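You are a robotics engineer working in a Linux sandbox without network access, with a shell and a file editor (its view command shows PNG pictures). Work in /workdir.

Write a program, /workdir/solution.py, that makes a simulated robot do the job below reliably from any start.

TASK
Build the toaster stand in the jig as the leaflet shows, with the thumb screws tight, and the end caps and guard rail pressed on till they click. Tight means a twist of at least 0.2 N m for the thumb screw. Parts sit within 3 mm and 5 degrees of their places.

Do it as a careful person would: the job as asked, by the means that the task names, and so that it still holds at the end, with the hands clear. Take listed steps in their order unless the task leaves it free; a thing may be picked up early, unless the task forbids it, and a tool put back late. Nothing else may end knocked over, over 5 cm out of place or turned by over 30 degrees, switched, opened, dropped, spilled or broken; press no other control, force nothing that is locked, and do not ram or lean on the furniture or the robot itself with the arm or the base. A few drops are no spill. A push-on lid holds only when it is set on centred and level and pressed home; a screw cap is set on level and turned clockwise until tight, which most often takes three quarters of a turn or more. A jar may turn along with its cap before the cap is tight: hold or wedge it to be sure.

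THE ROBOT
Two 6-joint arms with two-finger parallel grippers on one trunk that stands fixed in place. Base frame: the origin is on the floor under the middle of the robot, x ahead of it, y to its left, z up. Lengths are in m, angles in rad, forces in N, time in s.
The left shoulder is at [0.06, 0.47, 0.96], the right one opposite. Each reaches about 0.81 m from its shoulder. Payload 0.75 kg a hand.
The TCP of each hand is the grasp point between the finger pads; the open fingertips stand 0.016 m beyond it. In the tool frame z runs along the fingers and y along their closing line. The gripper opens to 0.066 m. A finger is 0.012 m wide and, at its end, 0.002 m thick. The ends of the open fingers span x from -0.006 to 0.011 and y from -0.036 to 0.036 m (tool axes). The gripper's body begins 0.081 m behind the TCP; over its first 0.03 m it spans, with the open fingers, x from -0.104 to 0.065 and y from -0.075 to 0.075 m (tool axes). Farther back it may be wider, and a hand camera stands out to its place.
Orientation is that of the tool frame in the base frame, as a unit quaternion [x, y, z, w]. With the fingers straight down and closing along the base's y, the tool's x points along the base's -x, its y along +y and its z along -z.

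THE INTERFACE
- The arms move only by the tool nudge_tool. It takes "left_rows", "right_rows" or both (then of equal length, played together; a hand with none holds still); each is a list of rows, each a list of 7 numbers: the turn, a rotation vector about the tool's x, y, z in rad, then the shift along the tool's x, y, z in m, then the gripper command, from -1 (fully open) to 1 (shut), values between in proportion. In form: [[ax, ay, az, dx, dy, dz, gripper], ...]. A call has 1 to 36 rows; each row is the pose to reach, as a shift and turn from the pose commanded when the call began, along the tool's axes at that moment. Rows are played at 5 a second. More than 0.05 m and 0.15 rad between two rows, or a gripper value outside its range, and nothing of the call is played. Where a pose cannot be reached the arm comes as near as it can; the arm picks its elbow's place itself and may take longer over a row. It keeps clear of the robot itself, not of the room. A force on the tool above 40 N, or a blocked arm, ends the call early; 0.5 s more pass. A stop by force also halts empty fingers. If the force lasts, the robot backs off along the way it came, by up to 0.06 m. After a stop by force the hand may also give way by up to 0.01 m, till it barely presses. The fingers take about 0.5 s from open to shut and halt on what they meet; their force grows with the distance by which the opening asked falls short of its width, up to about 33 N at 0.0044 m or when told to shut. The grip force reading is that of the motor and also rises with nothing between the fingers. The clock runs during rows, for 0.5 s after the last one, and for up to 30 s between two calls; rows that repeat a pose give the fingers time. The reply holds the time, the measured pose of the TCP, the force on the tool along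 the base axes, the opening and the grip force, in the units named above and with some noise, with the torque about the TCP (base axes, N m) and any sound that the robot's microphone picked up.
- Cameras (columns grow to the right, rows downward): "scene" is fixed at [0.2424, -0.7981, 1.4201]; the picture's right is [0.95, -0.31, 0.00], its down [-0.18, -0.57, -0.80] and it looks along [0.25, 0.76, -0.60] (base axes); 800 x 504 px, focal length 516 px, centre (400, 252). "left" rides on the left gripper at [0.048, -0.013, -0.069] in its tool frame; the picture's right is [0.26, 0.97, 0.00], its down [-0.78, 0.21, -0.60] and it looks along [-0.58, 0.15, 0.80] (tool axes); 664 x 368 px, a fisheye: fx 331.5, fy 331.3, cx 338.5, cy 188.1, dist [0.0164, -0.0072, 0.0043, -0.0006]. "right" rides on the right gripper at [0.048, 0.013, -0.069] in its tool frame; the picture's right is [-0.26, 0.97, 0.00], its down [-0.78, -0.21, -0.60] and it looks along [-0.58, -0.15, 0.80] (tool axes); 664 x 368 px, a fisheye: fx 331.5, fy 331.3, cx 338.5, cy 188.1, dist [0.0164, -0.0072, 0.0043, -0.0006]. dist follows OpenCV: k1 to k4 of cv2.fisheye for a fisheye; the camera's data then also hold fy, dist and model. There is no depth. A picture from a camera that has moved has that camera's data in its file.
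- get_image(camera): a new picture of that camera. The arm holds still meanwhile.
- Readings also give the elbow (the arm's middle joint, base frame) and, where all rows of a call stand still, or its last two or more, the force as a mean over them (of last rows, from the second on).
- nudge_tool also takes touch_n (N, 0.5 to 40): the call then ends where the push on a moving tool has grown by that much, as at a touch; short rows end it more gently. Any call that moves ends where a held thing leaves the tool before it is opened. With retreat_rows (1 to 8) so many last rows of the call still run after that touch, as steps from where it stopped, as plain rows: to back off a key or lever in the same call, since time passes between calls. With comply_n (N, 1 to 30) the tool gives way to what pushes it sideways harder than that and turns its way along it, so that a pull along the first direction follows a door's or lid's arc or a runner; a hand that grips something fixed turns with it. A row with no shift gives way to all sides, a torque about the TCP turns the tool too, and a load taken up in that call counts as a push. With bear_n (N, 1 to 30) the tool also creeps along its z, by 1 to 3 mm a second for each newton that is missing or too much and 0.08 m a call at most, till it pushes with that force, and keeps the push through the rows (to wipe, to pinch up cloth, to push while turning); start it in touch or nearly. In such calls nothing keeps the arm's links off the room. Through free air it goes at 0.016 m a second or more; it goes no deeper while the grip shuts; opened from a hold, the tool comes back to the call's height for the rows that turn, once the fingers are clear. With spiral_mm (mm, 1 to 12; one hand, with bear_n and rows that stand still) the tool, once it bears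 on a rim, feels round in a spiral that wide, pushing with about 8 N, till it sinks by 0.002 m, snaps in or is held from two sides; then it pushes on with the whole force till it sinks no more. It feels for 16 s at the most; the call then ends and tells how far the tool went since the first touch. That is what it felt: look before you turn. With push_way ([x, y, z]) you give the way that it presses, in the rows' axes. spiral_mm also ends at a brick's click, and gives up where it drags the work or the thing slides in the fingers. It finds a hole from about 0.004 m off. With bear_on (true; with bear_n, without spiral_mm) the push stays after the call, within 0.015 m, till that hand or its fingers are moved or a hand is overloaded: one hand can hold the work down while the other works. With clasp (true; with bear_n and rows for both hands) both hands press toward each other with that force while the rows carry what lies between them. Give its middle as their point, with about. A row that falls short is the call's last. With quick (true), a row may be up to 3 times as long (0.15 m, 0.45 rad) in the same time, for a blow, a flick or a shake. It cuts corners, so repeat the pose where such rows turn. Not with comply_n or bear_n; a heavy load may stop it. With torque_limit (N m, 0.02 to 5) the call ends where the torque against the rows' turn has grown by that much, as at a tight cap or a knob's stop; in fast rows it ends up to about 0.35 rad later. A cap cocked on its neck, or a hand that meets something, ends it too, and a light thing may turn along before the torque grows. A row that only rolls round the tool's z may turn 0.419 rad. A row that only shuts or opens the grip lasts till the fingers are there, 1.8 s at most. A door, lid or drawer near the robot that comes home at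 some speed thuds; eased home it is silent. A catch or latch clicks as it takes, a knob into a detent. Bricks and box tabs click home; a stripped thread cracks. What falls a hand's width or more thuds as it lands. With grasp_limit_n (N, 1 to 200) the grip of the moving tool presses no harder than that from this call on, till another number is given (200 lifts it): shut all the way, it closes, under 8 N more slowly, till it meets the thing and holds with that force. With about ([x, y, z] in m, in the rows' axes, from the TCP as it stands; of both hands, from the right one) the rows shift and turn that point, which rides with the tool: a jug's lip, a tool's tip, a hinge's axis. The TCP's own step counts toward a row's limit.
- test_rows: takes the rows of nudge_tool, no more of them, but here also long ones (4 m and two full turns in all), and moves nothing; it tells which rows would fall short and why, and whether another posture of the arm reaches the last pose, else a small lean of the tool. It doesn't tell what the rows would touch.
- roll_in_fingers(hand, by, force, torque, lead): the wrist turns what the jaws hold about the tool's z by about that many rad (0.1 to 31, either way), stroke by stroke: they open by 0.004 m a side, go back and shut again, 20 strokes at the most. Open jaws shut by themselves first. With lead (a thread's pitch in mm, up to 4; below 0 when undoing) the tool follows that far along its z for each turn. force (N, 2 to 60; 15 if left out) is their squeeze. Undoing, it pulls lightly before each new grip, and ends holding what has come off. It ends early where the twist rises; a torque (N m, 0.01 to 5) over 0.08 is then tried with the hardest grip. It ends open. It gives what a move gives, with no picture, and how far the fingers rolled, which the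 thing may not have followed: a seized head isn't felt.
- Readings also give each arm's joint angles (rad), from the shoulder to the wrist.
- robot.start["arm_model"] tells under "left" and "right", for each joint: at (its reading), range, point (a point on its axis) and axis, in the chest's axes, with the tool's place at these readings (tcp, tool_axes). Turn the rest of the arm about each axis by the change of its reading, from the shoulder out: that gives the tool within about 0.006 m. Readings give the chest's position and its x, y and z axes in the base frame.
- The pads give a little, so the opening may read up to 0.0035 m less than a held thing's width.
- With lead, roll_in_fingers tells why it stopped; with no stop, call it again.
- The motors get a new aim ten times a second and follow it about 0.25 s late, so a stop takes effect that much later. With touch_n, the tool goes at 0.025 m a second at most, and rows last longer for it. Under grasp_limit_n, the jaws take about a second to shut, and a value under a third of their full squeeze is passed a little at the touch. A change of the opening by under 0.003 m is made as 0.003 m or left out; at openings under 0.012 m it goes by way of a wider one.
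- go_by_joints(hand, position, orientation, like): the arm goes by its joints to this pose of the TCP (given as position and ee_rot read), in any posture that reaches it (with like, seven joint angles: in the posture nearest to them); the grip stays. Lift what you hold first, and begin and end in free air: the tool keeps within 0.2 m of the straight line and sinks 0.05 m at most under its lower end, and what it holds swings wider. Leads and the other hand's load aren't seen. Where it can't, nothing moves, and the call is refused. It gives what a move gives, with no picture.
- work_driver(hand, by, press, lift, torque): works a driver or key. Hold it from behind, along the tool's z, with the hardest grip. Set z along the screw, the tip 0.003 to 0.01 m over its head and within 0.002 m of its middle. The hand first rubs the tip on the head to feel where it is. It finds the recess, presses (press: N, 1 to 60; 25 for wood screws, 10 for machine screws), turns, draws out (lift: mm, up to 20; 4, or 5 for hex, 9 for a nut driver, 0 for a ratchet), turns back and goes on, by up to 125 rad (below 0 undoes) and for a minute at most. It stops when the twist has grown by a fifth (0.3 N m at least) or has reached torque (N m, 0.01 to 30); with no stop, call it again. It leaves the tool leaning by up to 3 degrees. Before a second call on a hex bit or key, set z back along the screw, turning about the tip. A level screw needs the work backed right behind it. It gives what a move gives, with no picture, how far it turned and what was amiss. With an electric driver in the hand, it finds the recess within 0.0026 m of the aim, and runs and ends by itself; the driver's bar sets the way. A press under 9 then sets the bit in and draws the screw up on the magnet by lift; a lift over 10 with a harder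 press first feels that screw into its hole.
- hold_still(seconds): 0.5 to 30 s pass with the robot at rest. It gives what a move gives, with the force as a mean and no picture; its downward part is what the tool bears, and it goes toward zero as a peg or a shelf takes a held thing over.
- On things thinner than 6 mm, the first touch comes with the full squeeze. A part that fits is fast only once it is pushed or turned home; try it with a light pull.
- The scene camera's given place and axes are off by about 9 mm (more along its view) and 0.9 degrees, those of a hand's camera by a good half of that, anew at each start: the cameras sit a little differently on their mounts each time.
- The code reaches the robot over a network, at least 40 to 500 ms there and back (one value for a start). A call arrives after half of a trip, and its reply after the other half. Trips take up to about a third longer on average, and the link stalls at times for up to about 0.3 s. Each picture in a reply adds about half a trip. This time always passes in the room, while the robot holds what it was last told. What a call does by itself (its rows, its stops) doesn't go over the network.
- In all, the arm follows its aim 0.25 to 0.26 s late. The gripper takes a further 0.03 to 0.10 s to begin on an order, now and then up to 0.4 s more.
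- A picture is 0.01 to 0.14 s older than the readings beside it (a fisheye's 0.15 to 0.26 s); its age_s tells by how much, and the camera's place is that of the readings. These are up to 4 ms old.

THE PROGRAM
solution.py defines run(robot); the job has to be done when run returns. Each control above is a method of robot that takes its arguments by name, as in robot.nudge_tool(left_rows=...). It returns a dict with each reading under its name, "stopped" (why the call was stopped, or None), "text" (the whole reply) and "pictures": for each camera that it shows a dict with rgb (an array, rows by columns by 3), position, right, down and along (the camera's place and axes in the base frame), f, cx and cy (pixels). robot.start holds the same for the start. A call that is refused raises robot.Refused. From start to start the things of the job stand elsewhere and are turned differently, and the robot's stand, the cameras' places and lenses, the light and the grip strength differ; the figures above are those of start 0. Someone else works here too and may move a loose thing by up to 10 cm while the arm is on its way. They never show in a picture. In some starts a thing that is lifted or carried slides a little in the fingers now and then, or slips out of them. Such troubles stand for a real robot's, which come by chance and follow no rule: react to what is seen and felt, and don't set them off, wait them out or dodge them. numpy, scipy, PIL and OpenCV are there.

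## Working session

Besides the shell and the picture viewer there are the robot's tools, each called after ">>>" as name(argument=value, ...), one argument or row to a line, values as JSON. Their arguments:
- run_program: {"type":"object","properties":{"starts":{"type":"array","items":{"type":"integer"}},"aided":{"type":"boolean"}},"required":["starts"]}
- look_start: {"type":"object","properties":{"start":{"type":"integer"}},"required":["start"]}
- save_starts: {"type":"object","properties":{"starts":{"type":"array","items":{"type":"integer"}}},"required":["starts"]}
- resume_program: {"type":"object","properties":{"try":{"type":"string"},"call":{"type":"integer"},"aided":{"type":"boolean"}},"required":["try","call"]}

Start 0 reads:
time: 0.0
left_position: [0.3333, 0.1177, 1.0442]
left_ee_rot: [0.002, 1.0, 0.007, -0.004]
left_force: [0.1, -0.4, 1.2]
left_wrist_torque: [-0.01, 0.03, 0.0]
left_opening: 0.066
left_finger_force: 0.0
left_joint angles: [0.913, 0.316, 0.0, 1.199, -0.002, 1.644, 0.908]
left_elbow: [0.1521, 0.3521, 1.2271]
right_position: [0.264, -0.1164, 1.0664]
right_ee_rot: [-0.003, 1.0, -0.005, -0.004]
right_force: [0.3, 0.0, 0.7]
right_wrist_torque: [0.0, -0.03, -0.03]
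right_opening: 0.066
right_finger_force: 0.1
right_joint angles: [1.045, 0.176, 0.0, 1.323, 0.003, 1.655, 1.04]
right_elbow: [0.116, -0.3741, 1.2451]
chest position: [-0.0, 0.0, 0.9599]
chest axes: [[1.0, 0.0, 0.0], [0.0, 1.0, 0.0], [0.0, 0.0, 1.0]]
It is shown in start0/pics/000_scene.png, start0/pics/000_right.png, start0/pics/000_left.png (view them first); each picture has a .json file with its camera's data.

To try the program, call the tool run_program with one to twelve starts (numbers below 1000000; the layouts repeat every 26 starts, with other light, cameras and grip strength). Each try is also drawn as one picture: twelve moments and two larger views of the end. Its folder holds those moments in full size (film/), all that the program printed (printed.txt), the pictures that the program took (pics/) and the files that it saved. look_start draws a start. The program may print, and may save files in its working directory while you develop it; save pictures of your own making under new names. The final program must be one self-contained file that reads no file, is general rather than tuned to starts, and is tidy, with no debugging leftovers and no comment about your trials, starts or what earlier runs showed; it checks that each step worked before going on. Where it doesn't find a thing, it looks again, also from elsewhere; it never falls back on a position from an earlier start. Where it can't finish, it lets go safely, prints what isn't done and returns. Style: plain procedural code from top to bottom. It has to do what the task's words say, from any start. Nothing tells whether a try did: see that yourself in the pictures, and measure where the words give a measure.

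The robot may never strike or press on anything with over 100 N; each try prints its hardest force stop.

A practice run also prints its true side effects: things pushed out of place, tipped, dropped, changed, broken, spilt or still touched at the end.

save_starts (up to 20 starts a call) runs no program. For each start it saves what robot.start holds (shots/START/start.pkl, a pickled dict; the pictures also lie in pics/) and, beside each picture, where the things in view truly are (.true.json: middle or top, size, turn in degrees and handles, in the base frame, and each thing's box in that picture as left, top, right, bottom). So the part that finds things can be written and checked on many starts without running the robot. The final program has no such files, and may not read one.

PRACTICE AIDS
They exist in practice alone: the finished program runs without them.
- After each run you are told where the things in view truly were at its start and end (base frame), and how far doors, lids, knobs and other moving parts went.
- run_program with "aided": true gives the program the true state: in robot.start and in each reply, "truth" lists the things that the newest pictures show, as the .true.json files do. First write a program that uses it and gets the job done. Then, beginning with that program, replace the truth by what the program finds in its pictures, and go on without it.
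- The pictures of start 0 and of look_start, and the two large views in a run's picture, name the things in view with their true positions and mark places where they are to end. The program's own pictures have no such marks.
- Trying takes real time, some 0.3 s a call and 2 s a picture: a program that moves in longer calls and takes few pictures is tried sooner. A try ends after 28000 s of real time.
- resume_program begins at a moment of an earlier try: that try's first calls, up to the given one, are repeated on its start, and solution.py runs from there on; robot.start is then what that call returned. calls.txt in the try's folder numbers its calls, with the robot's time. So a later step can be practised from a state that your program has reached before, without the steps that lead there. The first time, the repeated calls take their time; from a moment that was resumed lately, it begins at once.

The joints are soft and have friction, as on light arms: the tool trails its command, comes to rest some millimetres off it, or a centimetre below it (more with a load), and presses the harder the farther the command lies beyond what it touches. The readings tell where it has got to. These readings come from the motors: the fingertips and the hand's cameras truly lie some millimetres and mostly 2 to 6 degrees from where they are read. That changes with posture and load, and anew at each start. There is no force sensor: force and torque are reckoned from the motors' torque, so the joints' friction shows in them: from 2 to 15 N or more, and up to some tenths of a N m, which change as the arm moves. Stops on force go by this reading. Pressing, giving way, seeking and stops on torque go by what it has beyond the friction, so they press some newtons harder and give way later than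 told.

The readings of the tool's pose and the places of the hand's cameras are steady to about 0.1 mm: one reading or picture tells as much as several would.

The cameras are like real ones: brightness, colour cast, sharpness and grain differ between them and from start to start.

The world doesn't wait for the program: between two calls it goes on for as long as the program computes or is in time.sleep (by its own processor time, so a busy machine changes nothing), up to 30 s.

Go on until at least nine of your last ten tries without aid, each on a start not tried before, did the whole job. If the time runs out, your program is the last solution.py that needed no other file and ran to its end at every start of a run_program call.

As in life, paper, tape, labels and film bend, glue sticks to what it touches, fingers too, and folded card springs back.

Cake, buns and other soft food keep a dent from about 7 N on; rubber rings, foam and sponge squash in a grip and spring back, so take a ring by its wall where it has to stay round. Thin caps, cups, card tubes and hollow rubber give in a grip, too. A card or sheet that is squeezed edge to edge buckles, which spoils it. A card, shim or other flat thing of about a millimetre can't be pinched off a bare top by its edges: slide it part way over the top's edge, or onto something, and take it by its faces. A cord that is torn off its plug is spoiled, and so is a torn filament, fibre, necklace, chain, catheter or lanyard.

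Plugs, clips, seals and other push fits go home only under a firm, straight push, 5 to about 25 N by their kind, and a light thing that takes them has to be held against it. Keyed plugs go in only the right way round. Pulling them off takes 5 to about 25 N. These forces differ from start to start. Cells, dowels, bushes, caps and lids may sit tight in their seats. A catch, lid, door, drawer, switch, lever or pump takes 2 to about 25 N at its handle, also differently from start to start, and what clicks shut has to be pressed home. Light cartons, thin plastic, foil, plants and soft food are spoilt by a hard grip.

```bash
cd /workdir; ls -laR . | head -50; cat start0/pics/*.json; nproc; free -g; python3 -c "import cv2, numpy, scipy; print(cv2.__version__, numpy.__version__, scipy.__version__)"; pip list 2>/dev/null
```

```text
.:
total 16
drwxr-xr-x  4 agent agent 4096 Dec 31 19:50 .
drwxr-xr-x 22 root  root  4096 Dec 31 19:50 ..
drwxr-xr-x  2 agent agent 4096 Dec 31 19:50 pics
drwxr-xr-x  3 agent agent 4096 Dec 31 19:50 start0

./pics:
total 8
drwxr-xr-x 2 agent agent 4096 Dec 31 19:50 .
drwxr-xr-x 4 agent agent 4096 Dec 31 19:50 ..

./start0:
total 12
drwxr-xr-x 3 agent agent 4096 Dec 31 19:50 .
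drwxr-xr-x 4 agent agent 4096 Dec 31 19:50 ..
drwxr-xr-x 2 agent agent 4096 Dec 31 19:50 pics

./start0/pics:
total 1372
drwxr-xr-x 2 agent agent   4096 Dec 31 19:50 .
drwxr-xr-x 3 agent agent   4096 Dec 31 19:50 ..
-rw-r--r-- 1 agent agent    274 Jan  1  1970 000_left.json
-rw-r--r-- 1 agent agent 316390 Jan  1  1970 000_left.png
-rw-r--r-- 1 agent agent    278 Jan  1  1970 000_right.json
-rw-r--r-- 1 agent agent 402398 Jan  1  1970 000_right.png
-rw-r--r-- 1 agent agent    199 Jan  1  1970 000_scene.json
-rw-r--r-- 1 agent agent 657875 Jan  1  1970 000_scene.png
{"position": [0.2848, 0.1039, 1.1136], "right": [-0.2531, 0.9674, 0.0143], "down": [0.7823, 0.1959, 0.5912], "along": [0.569, 0.1608, -0.8065], "f": 331.5, "cx": 338.5, "cy": 188.1, "fy": 331.3, "dist": [0.0164, -0.0072, 0.0043, -0.0006], "model": "fisheye", "age_s": 0.241}{"position": [0.2169, -0.1039, 1.1358], "right": [0.2512, 0.9678, -0.0136], "down": [0.7826, -0.1949, 0.5912], "along": [0.5695, -0.1591, -0.8064], "f": 331.5, "cx": 338.5, "cy": 188.1, "fy": 331.3, "dist": [0.0164, -0.0072, 0.0043, -0.0006], "model": "fisheye", "age_s": 0.195}{"position": [0.2424, -0.7981, 1.4201], "right": [0.9517, -0.3071, 0.0], "down": [-0.1845, -0.5718, -0.7994], "along": [0.2455, 0.7608, -0.6008], "f": 515.8, "cx": 400.0, "cy": 252.0, "age_s": 0.058}2
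               total        used        free      shared  buff/cache   available
Mem:               3           0           3           0           0           3
Swap:              0           0           0
4.12.0 2.3.5 1.16.1
```

View /workdir/start0/pics/000_scene.png

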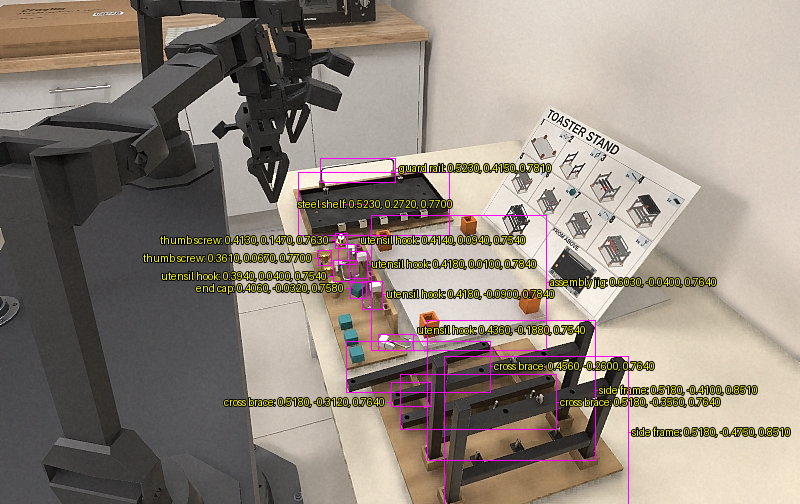

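View /workdir/start0/pics/000_right.png

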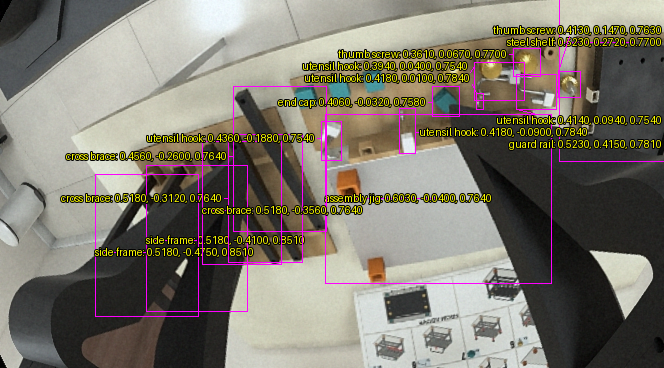

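View /workdir/start0/pics/000_left.png

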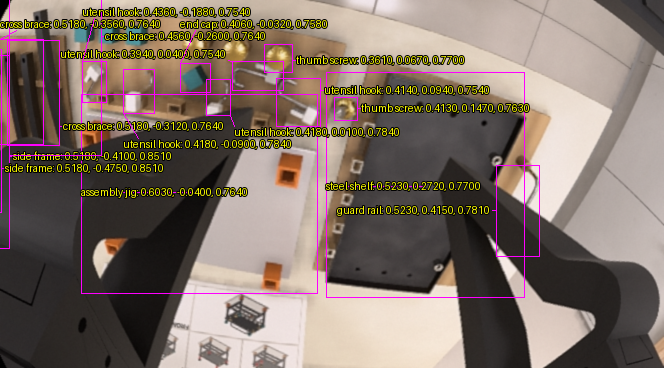

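>>> save_starts(
  starts=[0,1,2,3,4,5,6,7,8,9,10,11,12],
)

```text
shots/0: start.pkl, pics/000_scene.true.json, pics/000_right.true.json, pics/000_left.true.json
shots/1: start.pkl, pics/000_scene.true.json, pics/000_right.true.json, pics/000_left.true.json
shots/2: start.pkl, pics/000_scene.true.json, pics/000_right.true.json, pics/000_left.true.json
shots/3: start.pkl, pics/000_scene.true.json, pics/000_right.true.json, pics/000_left.true.json
shots/4: start.pkl, pics/000_scene.true.json, pics/000_right.true.json, pics/000_left.true.json
shots/5: start.pkl, pics/000_scene.true.json, pics/000_right.true.json, pics/000_left.true.json
shots/6: start.pkl, pics/000_scene.true.json, pics/000_right.true.json, pics/000_left.true.json
shots/7: start.pkl, pics/000_scene.true.json, pics/000_right.true.json, pics/000_left.true.json
shots/8: start.pkl, pics/000_scene.true.json, pics/000_right.true.json, pics/000_left.true.json
shots/9: start.pkl, pics/000_scene.true.json, pics/000_right.true.json, pics/000_left.true.json
shots/10: start.pkl, pics/000_scene.true.json, pics/000_right.true.json, pics/000_left.true.json
shots/11: start.pkl, pics/000_scene.true.json, pics/000_right.true.json, pics/000_left.true.json
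shots/12: start.pkl, pics/000_scene.true.json, pics/000_right.true.json, pics/000_left.true.json
```

```bash
cd /workdir; ls shots/0 shots/0/pics; cat shots/0/pics/000_scene.true.json; echo; python3 -c "
import pickle
d=pickle.load(open('shots/0/start.pkl','rb'))
for k,v in d.items():
    if k=='pictures':
        for c,p in v.items(): print(c,{a:(b if a!='rgb' else b.shape) for a,b in p.items()})
    else: print(k,v)
"
```

```text
shots/0:
pics
start.pkl

shots/0/pics:
000_left.json
000_left.png
000_left.true.json
000_right.json
000_right.png
000_right.true.json
000_scene.json
000_scene.png
000_scene.true.json
{"time_s": 0.0, "things": [{"name": "assembly jig", "centre": [0.603, -0.04, 0.764], "size": [0.34, 0.25, 0.048], "yaw": -90.0, "tilt": 0, "foot_top_z": [0.74, 0.788], "box": [371, 215, 546, 350]}, {"name": "side frame", "centre": [0.518, -0.41, 0.851], "size": [0.034, 0.22, 0.205], "yaw": 90.0, "tilt": 0, "foot_top_z": [0.749, 0.954], "box": [427, 320, 595, 460]}, {"name": "side frame", "centre": [0.518, -0.475, 0.851], "size": [0.034, 0.22, 0.205], "yaw": 90.0, "tilt": 0, "foot_top_z": [0.749, 0.954], "box": [444, 356, 628, 504]}, {"name": "cross brace", "centre": [0.456, -0.26, 0.764], "size": [0.258, 0.015, 0.015], "yaw": 5.0, "tilt": 3, "foot_top_z": [0.749, 0.778], "box": [346, 341, 490, 392]}, {"name": "cross brace", "centre": [0.518, -0.312, 0.764], "size": [0.258, 0.015, 0.015], "yaw": 0.0, "tilt": 0, "foot_top_z": [0.757, 0.772], "box": [391, 382, 431, 406]}, {"name": "cross brace", "centre": [0.518, -0.356, 0.764], "size": [0.258, 0.015, 0.015], "yaw": 0.0, "tilt": 0, "foot_top_z": [0.757, 0.772], "box": [400, 374, 556, 429]}, {"name": "steel shelf", "centre": [0.523, 0.272, 0.77], "size": [0.336, 0.197, 0.018], "yaw": 0.0, "tilt": 0, "foot_top_z": [0.761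, 0.779], "box": [298, 172, 449, 235]}, {"name": "utensil hook", "centre": [0.414, 0.094, 0.754], "size": [0.014, 0.038, 0.057], "yaw": -103.0, "tilt": 83, "foot_top_z": [0.744, 0.765], "box": [338, 244, 356, 264]}, {"name": "utensil hook", "centre": [0.418, 0.01, 0.784], "size": [0.014, 0.038, 0.057], "yaw": -90.0, "tilt": 2, "foot_top_z": [0.755, 0.813], "box": [349, 251, 367, 278]}, {"name": "utensil hook", "centre": [0.394, 0.04, 0.754], "size": [0.014, 0.038, 0.057], "yaw": 84.0, "tilt": 83, "foot_top_z": [0.744, 0.765], "box": [333, 260, 354, 281]}, {"name": "utensil hook", "centre": [0.418, -0.09, 0.784], "size": [0.014, 0.038, 0.057], "yaw": -90.0, "tilt": 2, "foot_top_z": [0.755, 0.813], "box": [362, 281, 382, 309]}, {"name": "utensil hook", "centre": [0.436, -0.188, 0.754], "size": [0.014, 0.038, 0.057], "yaw": 140.0, "tilt": 82, "foot_top_z": [0.743, 0.765], "box": [378, 334, 413, 350]}, {"name": "guard rail", "centre": [0.523, 0.415, 0.781], "size": [0.208, 0.006, 0.064], "yaw": 0.0, "tilt": 0, "foot_top_z": [0.749, 0.813], "box": [320, 158, 395, 182]}, {"name": "thumb screw", "centre": [0.413, 0.147, 0.763], "size": [0.026, 0.026, 0.039], "yaw": 87.0, "tilt": 159, "foot_top_z": [0.74, 0.786], "box": [335, 233, 347, 248]}, {"name": "end cap", "centre": [0.406, -0.032, 0.758], "size": [0.022, 0.022, 0.018], "yaw": 35.0, "tilt": 0, "foot_top_z": [0.749, 0.767], "box": [350, 282, 366, 298]}, {"name": "thumb screw", "centre": [0.361, 0.067, 0.77], "size": [0.026, 0.026, 0.039], "yaw": -90.0, "tilt": 0, "foot_top_z": [0.751, 0.79], "box": [318, 250, 331, 265]}]}
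stopped None
text time: 0.0
left_position: [0.3333, 0.1177, 1.0442]
left_ee_rot: [0.002, 1.0, 0.007, -0.004]
left_force: [0.1, -0.4, 1.2]
left_wrist_torque: [-0.01, 0.03, 0.0]
left_opening: 0.066
left_finger_force: 0.0
left_joint angles: [0.913, 0.316, 0.0, 1.199, -0.002, 1.644, 0.908]
left_elbow: [0.1521, 0.3521, 1.2271]
right_position: [0.264, -0.1164, 1.0664]
right_ee_rot: [-0.003, 1.0, -0.005, -0.004]
right_force: [0.3, 0.0, 0.7]
right_wrist_torque: [0.0, -0.03, -0.03]
right_opening: 0.066
right_finger_force: 0.1
right_joint angles: [1.045, 0.176, 0.0, 1.323, 0.003, 1.655, 1.04]
right_elbow: [0.116, -0.3741, 1.2451]
chest position: [-0.0, 0.0, 0.9599]
chest axes: [[1.0, 0.0, 0.0], [0.0, 1.0, 0.0], [0.0, 0.0, 1.0]]
time 0.0
left_position [0.3333, 0.1177, 1.0442]
left_ee_rot [0.002, 1.0, 0.007, -0.004]
left_force [0.1, -0.4, 1.2]
left_wrist_torque [-0.01, 0.03, 0.0]
left_opening 0.066
left_finger_force 0.0
left_joint angles [0.913, 0.316, 0.0, 1.199, -0.002, 1.644, 0.908]
left_elbow [0.1521, 0.3521, 1.2271]
right_position [0.264, -0.1164, 1.0664]
right_ee_rot [-0.003, 1.0, -0.005, -0.004]
right_force [0.3, 0.0, 0.7]
right_wrist_torque [0.0, -0.03, -0.03]
right_opening 0.066
right_finger_force 0.1
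right_joint angles [1.045, 0.176, 0.0, 1.323, 0.003, 1.655, 1.04]
right_elbow [0.116, -0.3741, 1.2451]
chest position [-0.0, 0.0, 0.9599]
chest axes [[1.0, 0.0, 0.0], [0.0, 1.0, 0.0], [0.0, 0.0, 1.0]]
scene {'position': array([ 0.2424, -0.7981,  1.4201]), 'right': array([ 0.9517, -0.3071,  0.    ]), 'down': array([-0.1845, -0.5718, -0.7994]), 'along': array([ 0.2455,  0.7608, -0.6008]), 'f': 515.8, 'cx': 400.0, 'cy': 252.0, 'age_s': 0.058, 'rgb': (504, 800, 3)}
right {'position': array([ 0.2169, -0.1039,  1.1358]), 'right': array([ 0.2512,  0.9678, -0.0136]), 'down': array([ 0.7826, -0.1949,  0.5912]), 'along': array([ 0.5695, -0.1591, -0.8064]), 'f': 331.5, 'cx': 338.5, 'cy': 188.1, 'fy': 331.3, 'dist': array([ 0.0164, -0.0072,  0.0043, -0.0006]), 'model': 'fisheye', 'age_s': 0.195, 'rgb': (368, 664, 3)}
left {'position': array([0.2848, 0.1039, 1.1136]), 'right': array([-0.2531,  0.9674,  0.0143]), 'down': array([0.7823, 0.1959, 0.5912]), 'along': array([ 0.569 ,  0.1608, -0.8065]), 'f': 331.5, 'cx': 338.5, 'cy': 188.1, 'fy': 331.3, 'dist': array([ 0.0164, -0.0072,  0.0043, -0.0006]), 'model': 'fisheye', 'age_s': 0.241, 'rgb': (368, 664, 3)}
arm_model {'left': {'at': [0.91193, 0.31503, 0.0, 1.19869, -0.00122, 1.64445, 0.90827], 'range': [[-3.05433, 3.05433], [-1.81514, 1.22173], [0.0, 0.0], [0.03491, 3.10669], [-3.05433, 3.05433], [-1.8326, 2.19911], [-3.05433, 3.05433]], 'point': [[0.06, 0.47, -0.048], [0.06, 0.47, 0.0], [0.06, 0.47, 0.0], [0.1516, 0.3517, 0.2668], [0.2738, 0.1938, 0.2782], [0.3349, 0.1149, 0.2839], [0.334, 0.1164, 0.1791]], 'axis': [[0.0, 0.0, -1.0], [0.7907, 0.6122, 0.0], [0.0, 0.0, 0.0], [0.7907, 0.6122, 0.0], [-0.6112, 0.7894, -0.057], [0.7907, 0.6123, 0.0013], [0.0091, -0.0139, 0.9999]], 'slides': [False, False, False, False, False, False, False],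 'tcp': [0.3332, 0.1177, 0.0842], 'tool_axes': [[-1.0, 0.0027, 0.0084], [0.0028, 0.9999, 0.0139], [-0.0083, 0.0139, -0.9999]]}, 'right': {'at': [1.04563, 0.17698, 0.0, 1.32261, 0.00297, 1.65492, 1.03969], 'range': [[-3.05433, 3.05433], [-1.81514, 1.22173], [0.0, 0.0], [0.03491, 3.10669], [-3.05433, 3.05433], [-1.8326, 2.19911], [-3.05433, 3.05433]], 'point': [[0.06, -0.47, -0.048], [0.06, -0.47, 0.0], [0.06, -0.47, 0.0], [0.1159, -0.3736, 0.2848], [0.2159, -0.201, 0.299], [0.2659, -0.1147, 0.3062], [0.2649, -0.1157, 0.2014]], 'axis': [[0.0, 0.0, 1.0], [-0.8652, 0.5014, 0.0], [0.0, 0.0, 0.0], [-0.8652, 0.5014, 0.0], [0.5001, 0.8631, 0.0711], [-0.8653, 0.5012, 0.003], [-0.009, -0.0097, -0.9999]], 'slides': [False, False, False, False, False, False, False], 'tcp': [0.2642, -0.1166, 0.1064], 'tool_axes': [[-1.0, -0.0053, 0.0083], [-0.0054, 0.9999, -0.0097], [-0.0082, -0.0097, -0.9999]]}}
```

View /workdir/shots/0/pics/000_scene.png

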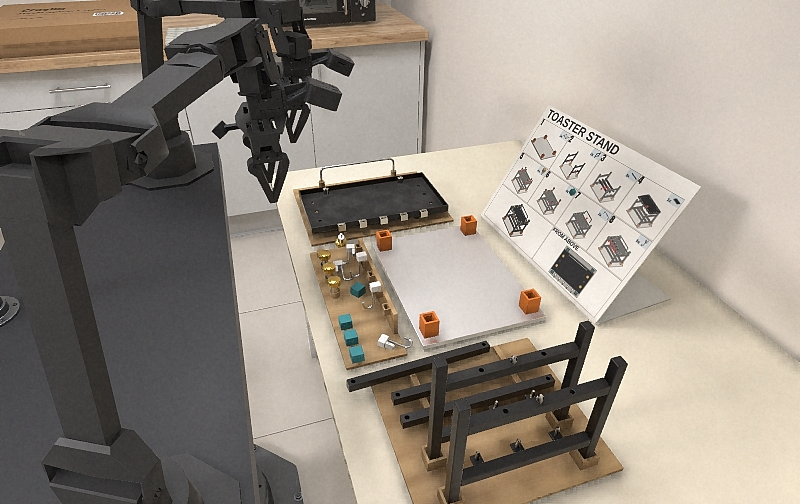

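```bash
cd /workdir; mkdir -p v; python3 -c "
import cv2, numpy as np
im=cv2.imread('shots/0/pics/000_scene.png')
cv2.imwrite('v/a.png', cv2.resize(im[90:330,470:710],None,fx=5,fy=5,interpolation=cv2.INTER_CUBIC))
cv2.imwrite('v/b.png', cv2.resize(im[140:504,280:640],None,fx=3.5,fy=3.5,interpolation=cv2.INTER_CUBIC))
ims=[cv2.imread(f'shots/{i}/pics/000_scene.png') for i in range(1,7)]
cv2.imwrite('v/c.png', np.vstack([np.hstack(ims[i:i+2]) for i in (0,2,4)]))
ims=[cv2.imread(f'shots/{i}/pics/000_scene.png') for i in range(7,13)]
cv2.imwrite('v/d.png', np.vstack([np.hstack(ims[i:i+2]) for i in (0,2,4)]))
"
```

```text
(no output)
```

View /workdir/v/a.png

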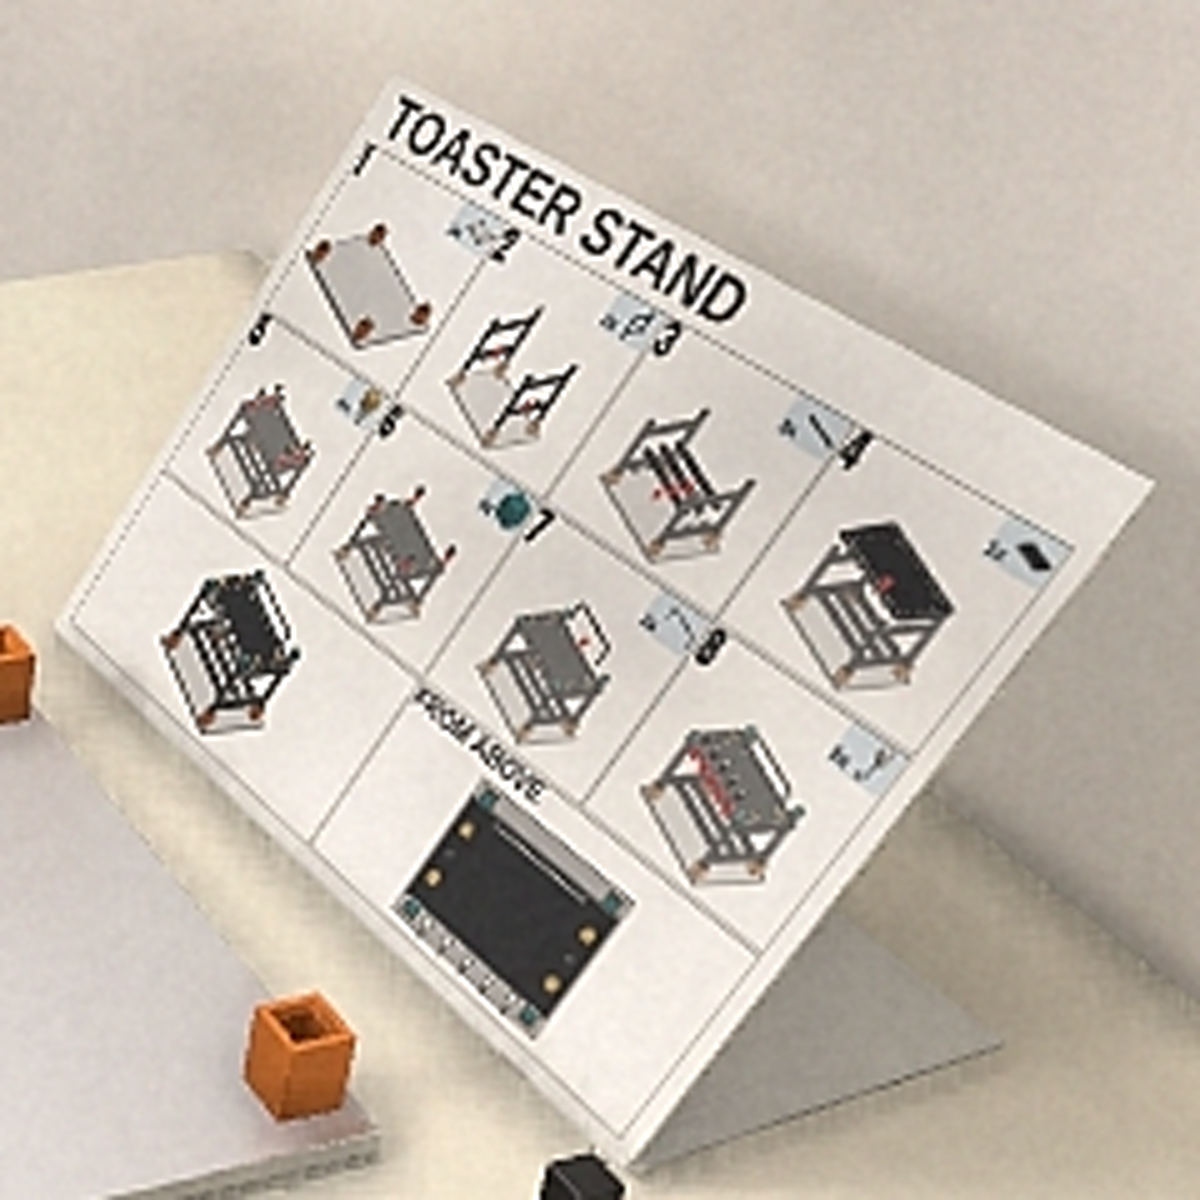

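View /workdir/v/b.png

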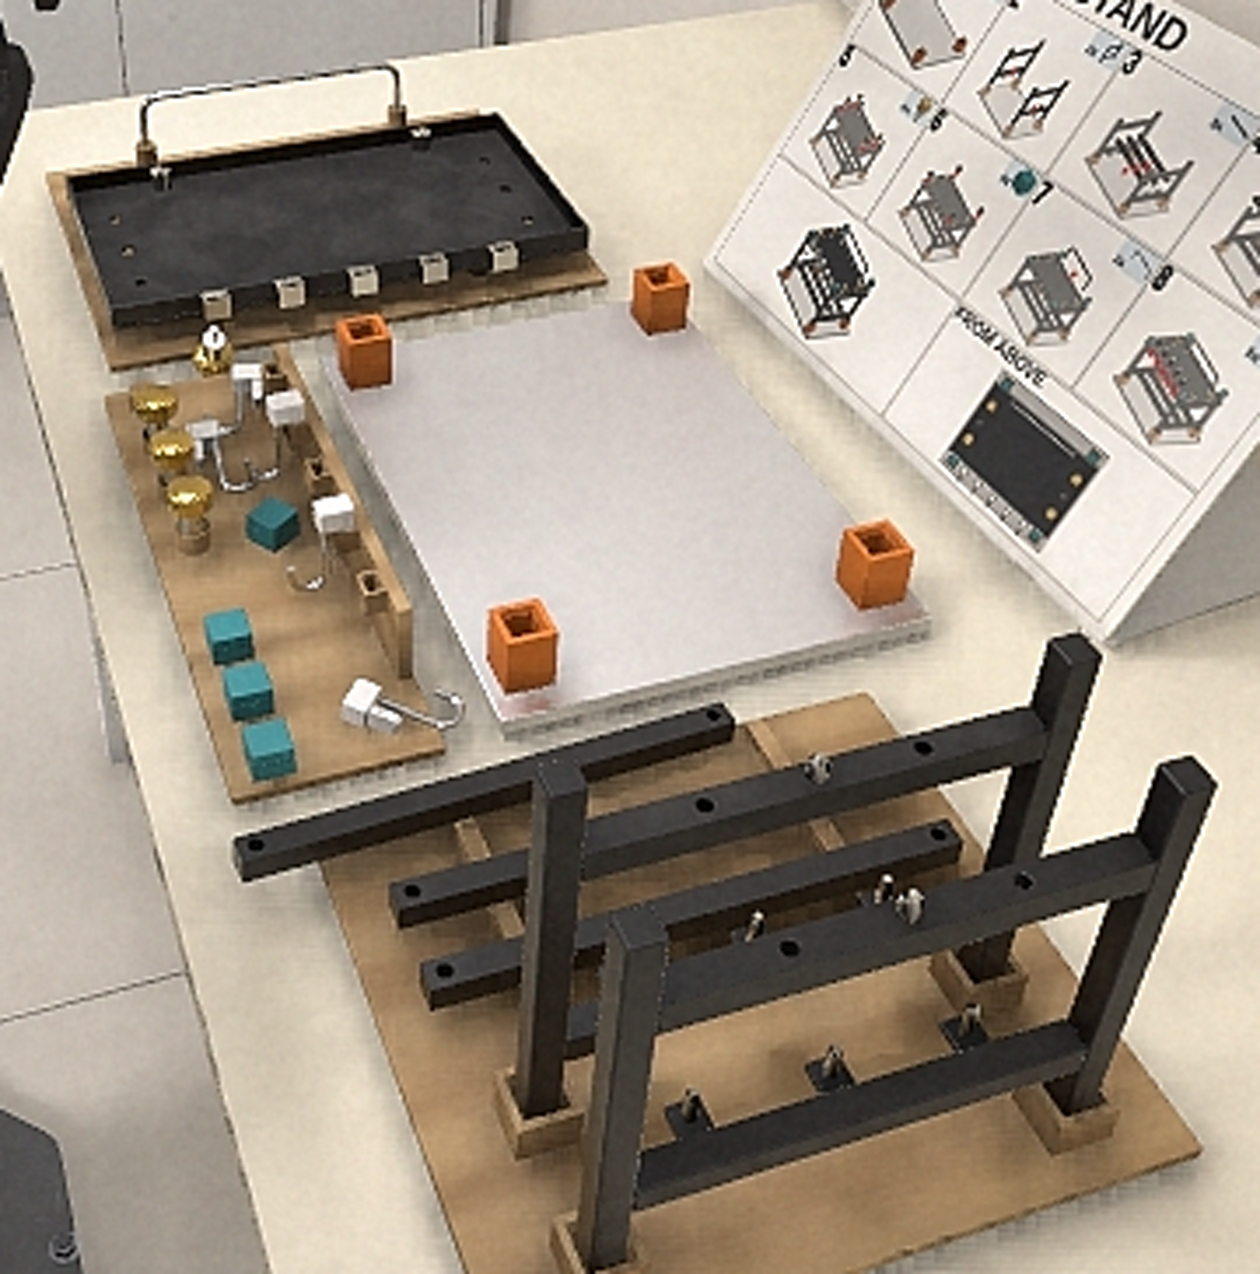

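View /workdir/v/c.png

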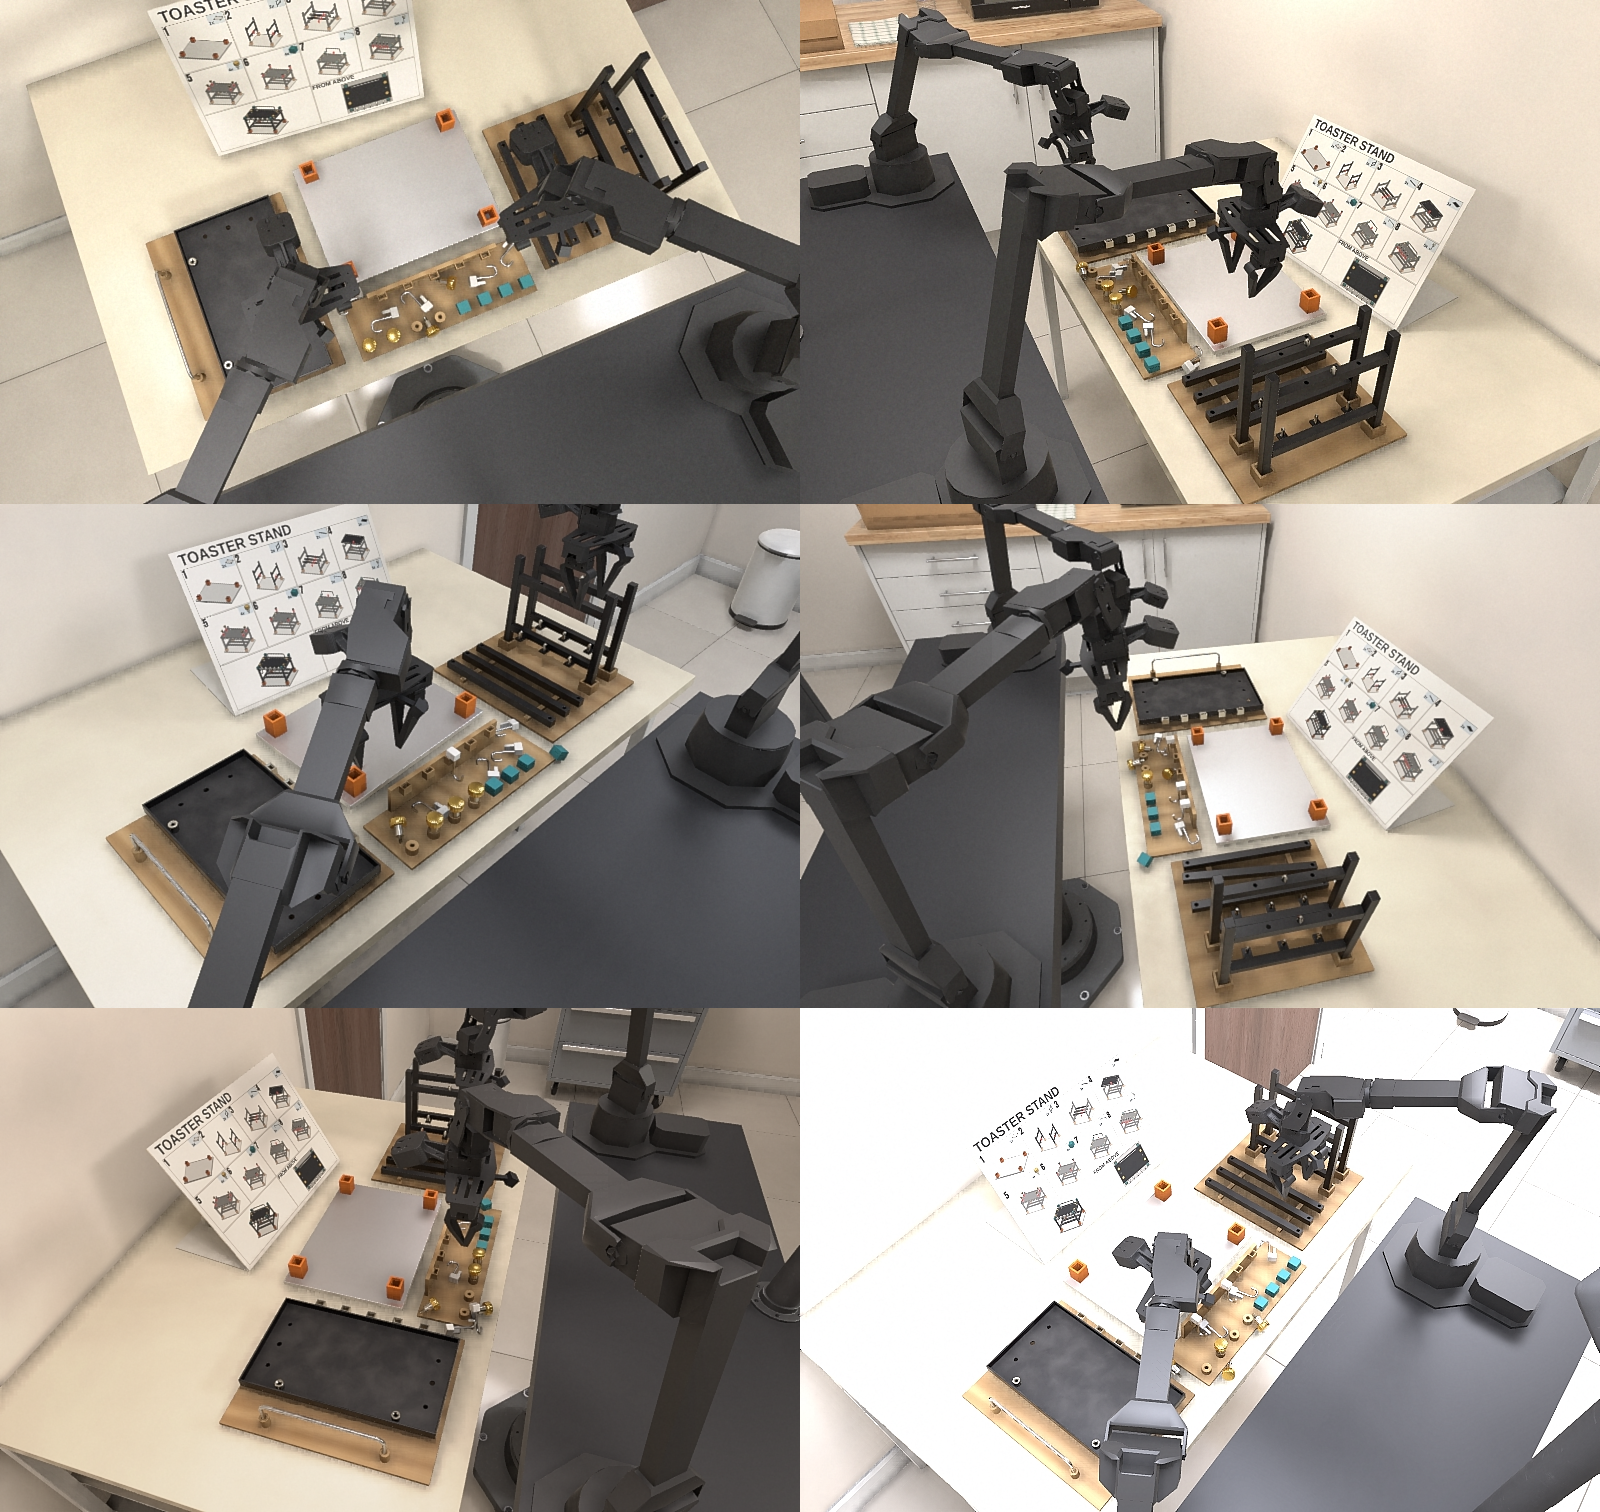

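View /workdir/v/d.png

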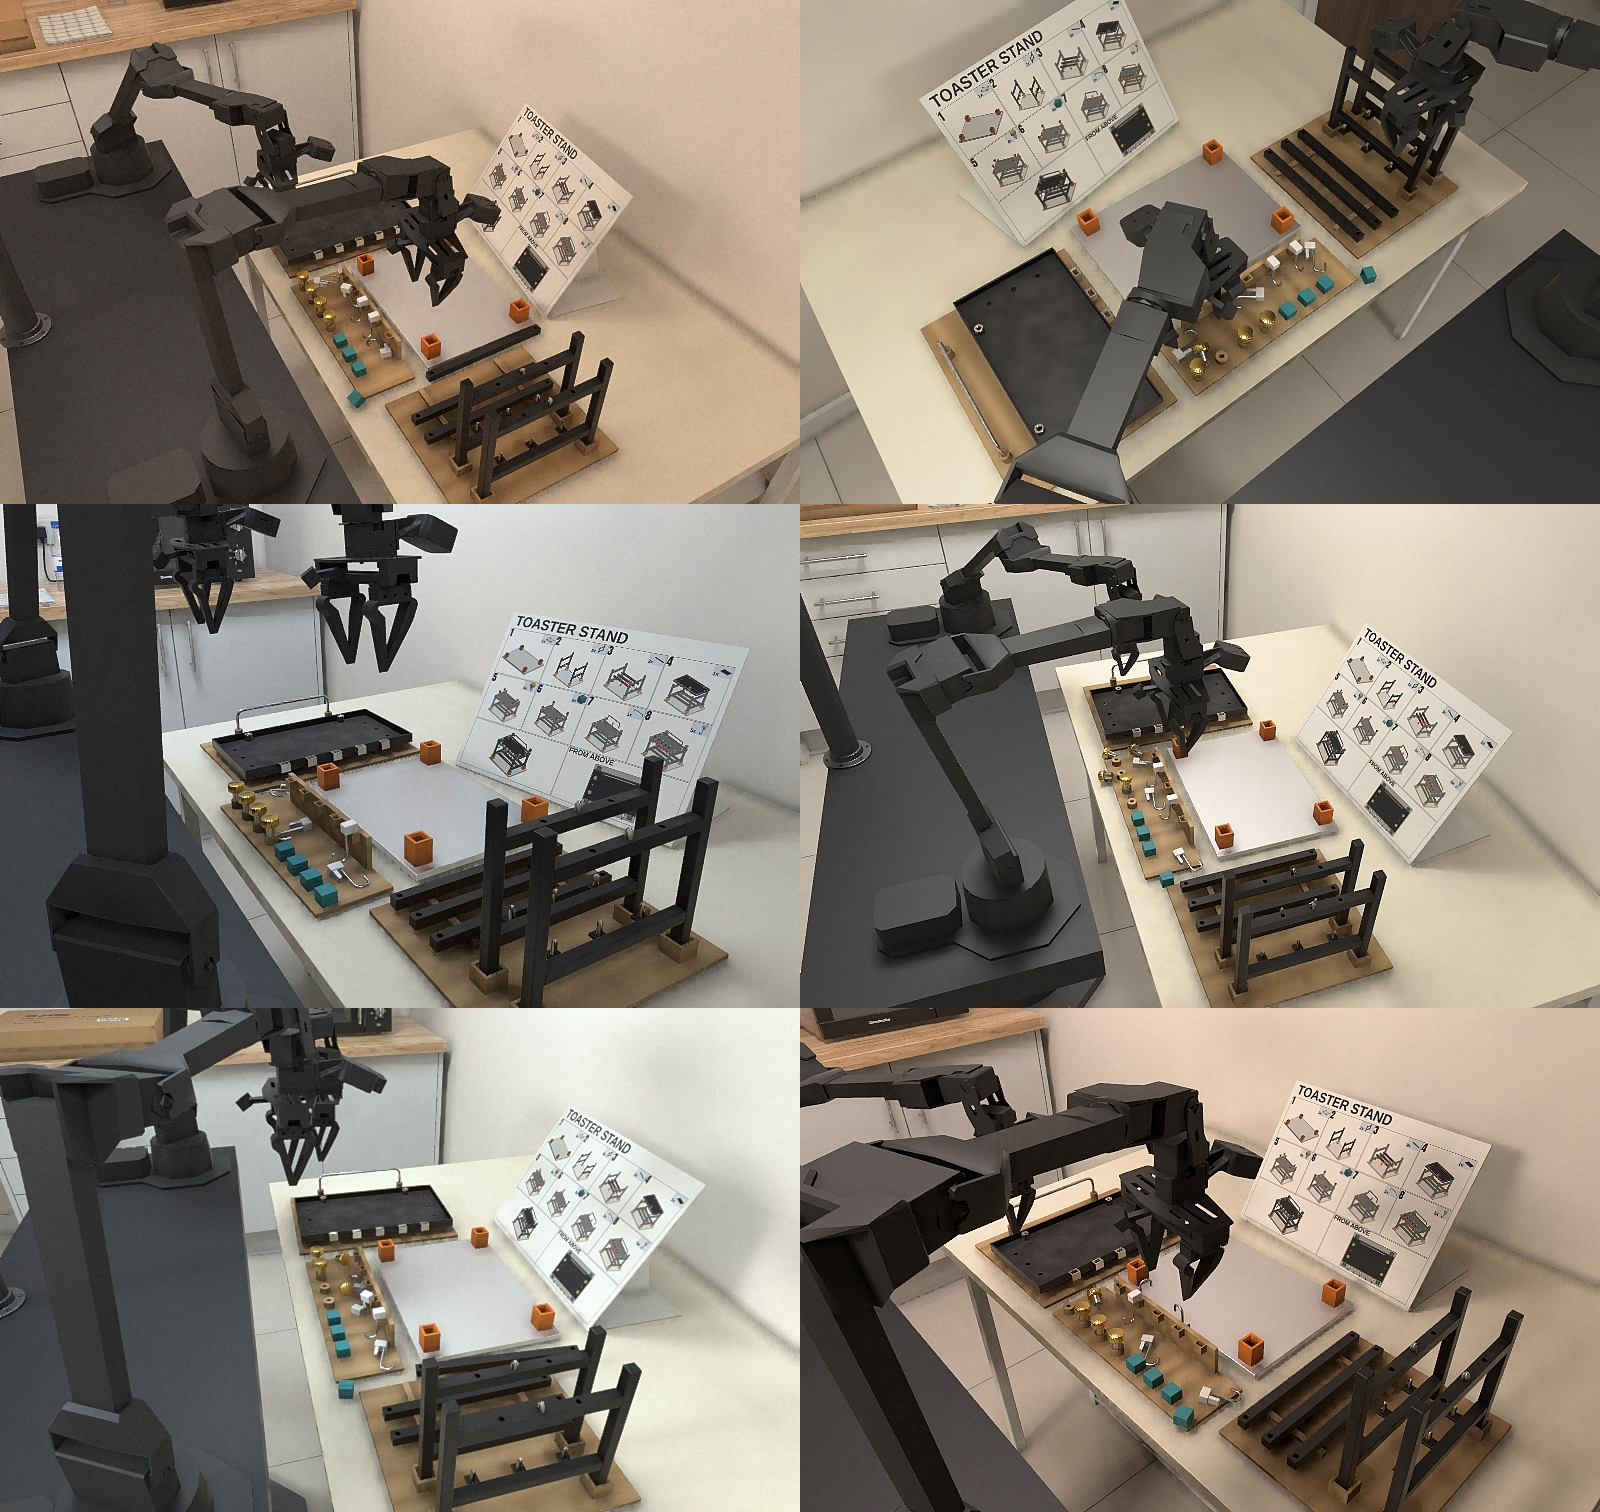

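>>> save_starts(
  starts=[13,14,15,16,17,18,19,20,21,22,23,24,25,26,27],
)

```text
shots/13: start.pkl, pics/000_scene.true.json, pics/000_right.true.json, pics/000_left.true.json
shots/14: start.pkl, pics/000_scene.true.json, pics/000_right.true.json, pics/000_left.true.json
shots/15: start.pkl, pics/000_scene.true.json, pics/000_right.true.json, pics/000_left.true.json
shots/16: start.pkl, pics/000_scene.true.json, pics/000_right.true.json, pics/000_left.true.json
shots/17: start.pkl, pics/000_scene.true.json, pics/000_right.true.json, pics/000_left.true.json
shots/18: start.pkl, pics/000_scene.true.json, pics/000_right.true.json, pics/000_left.true.json
shots/19: start.pkl, pics/000_scene.true.json, pics/000_right.true.json, pics/000_left.true.json
shots/20: start.pkl, pics/000_scene.true.json, pics/000_right.true.json, pics/000_left.true.json
shots/21: start.pkl, pics/000_scene.true.json, pics/000_right.true.json, pics/000_left.true.json
shots/22: start.pkl, pics/000_scene.true.json, pics/000_right.true.json, pics/000_left.true.json
shots/23: start.pkl, pics/000_scene.true.json, pics/000_right.true.json, pics/000_left.true.json
shots/24: start.pkl, pics/000_scene.true.json, pics/000_right.true.json, pics/000_left.true.json
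shots/25: start.pkl, pics/000_scene.true.json, pics/000_right.true.json, pics/000_left.true.json
shots/26: start.pkl, pics/000_scene.true.json, pics/000_right.true.json, pics/000_left.true.json
shots/27: start.pkl, pics/000_scene.true.json, pics/000_right.true.json, pics/000_left.true.json
```

>>> look_start(
  start=1,
)

```text
time: 0.0
left_position: [0.3816, 0.1686, 0.9827]
left_ee_rot: [0.002, 1.0, 0.005, -0.005]
left_force: [0.4, -0.1, 0.4]
left_wrist_torque: [0.05, 0.0, -0.01]
left_opening: 0.066
left_finger_force: 0.1
left_joint angles: [0.754, 0.307, 0.0, 1.415, 0.0, 1.435, 0.749]
left_elbow: [0.167, 0.3688, 1.2279]
right_position: [0.372, -0.1888, 1.0091]
right_ee_rot: [-0.002, 1.0, -0.005, -0.005]
right_force: [0.5, -0.1, -0.3]
right_wrist_torque: [-0.02, -0.05, 0.03]
right_opening: 0.066
right_finger_force: 0.1
right_joint angles: [0.733, 0.223, 0.0, 1.45, 0.0, 1.484, 0.73]
right_elbow: [0.153, -0.3872, 1.2391]
chest position: [0.0, -0.0001, 0.9601]
chest axes: [[1.0, 0.0004, 0.0], [-0.0004, 1.0, 0.0], [0.0, 0.0, 1.0]]
pictures: runs/003_start1/pics/000_scene.png, runs/003_start1/pics/000_right.png, runs/003_start1/pics/000_left.png
```

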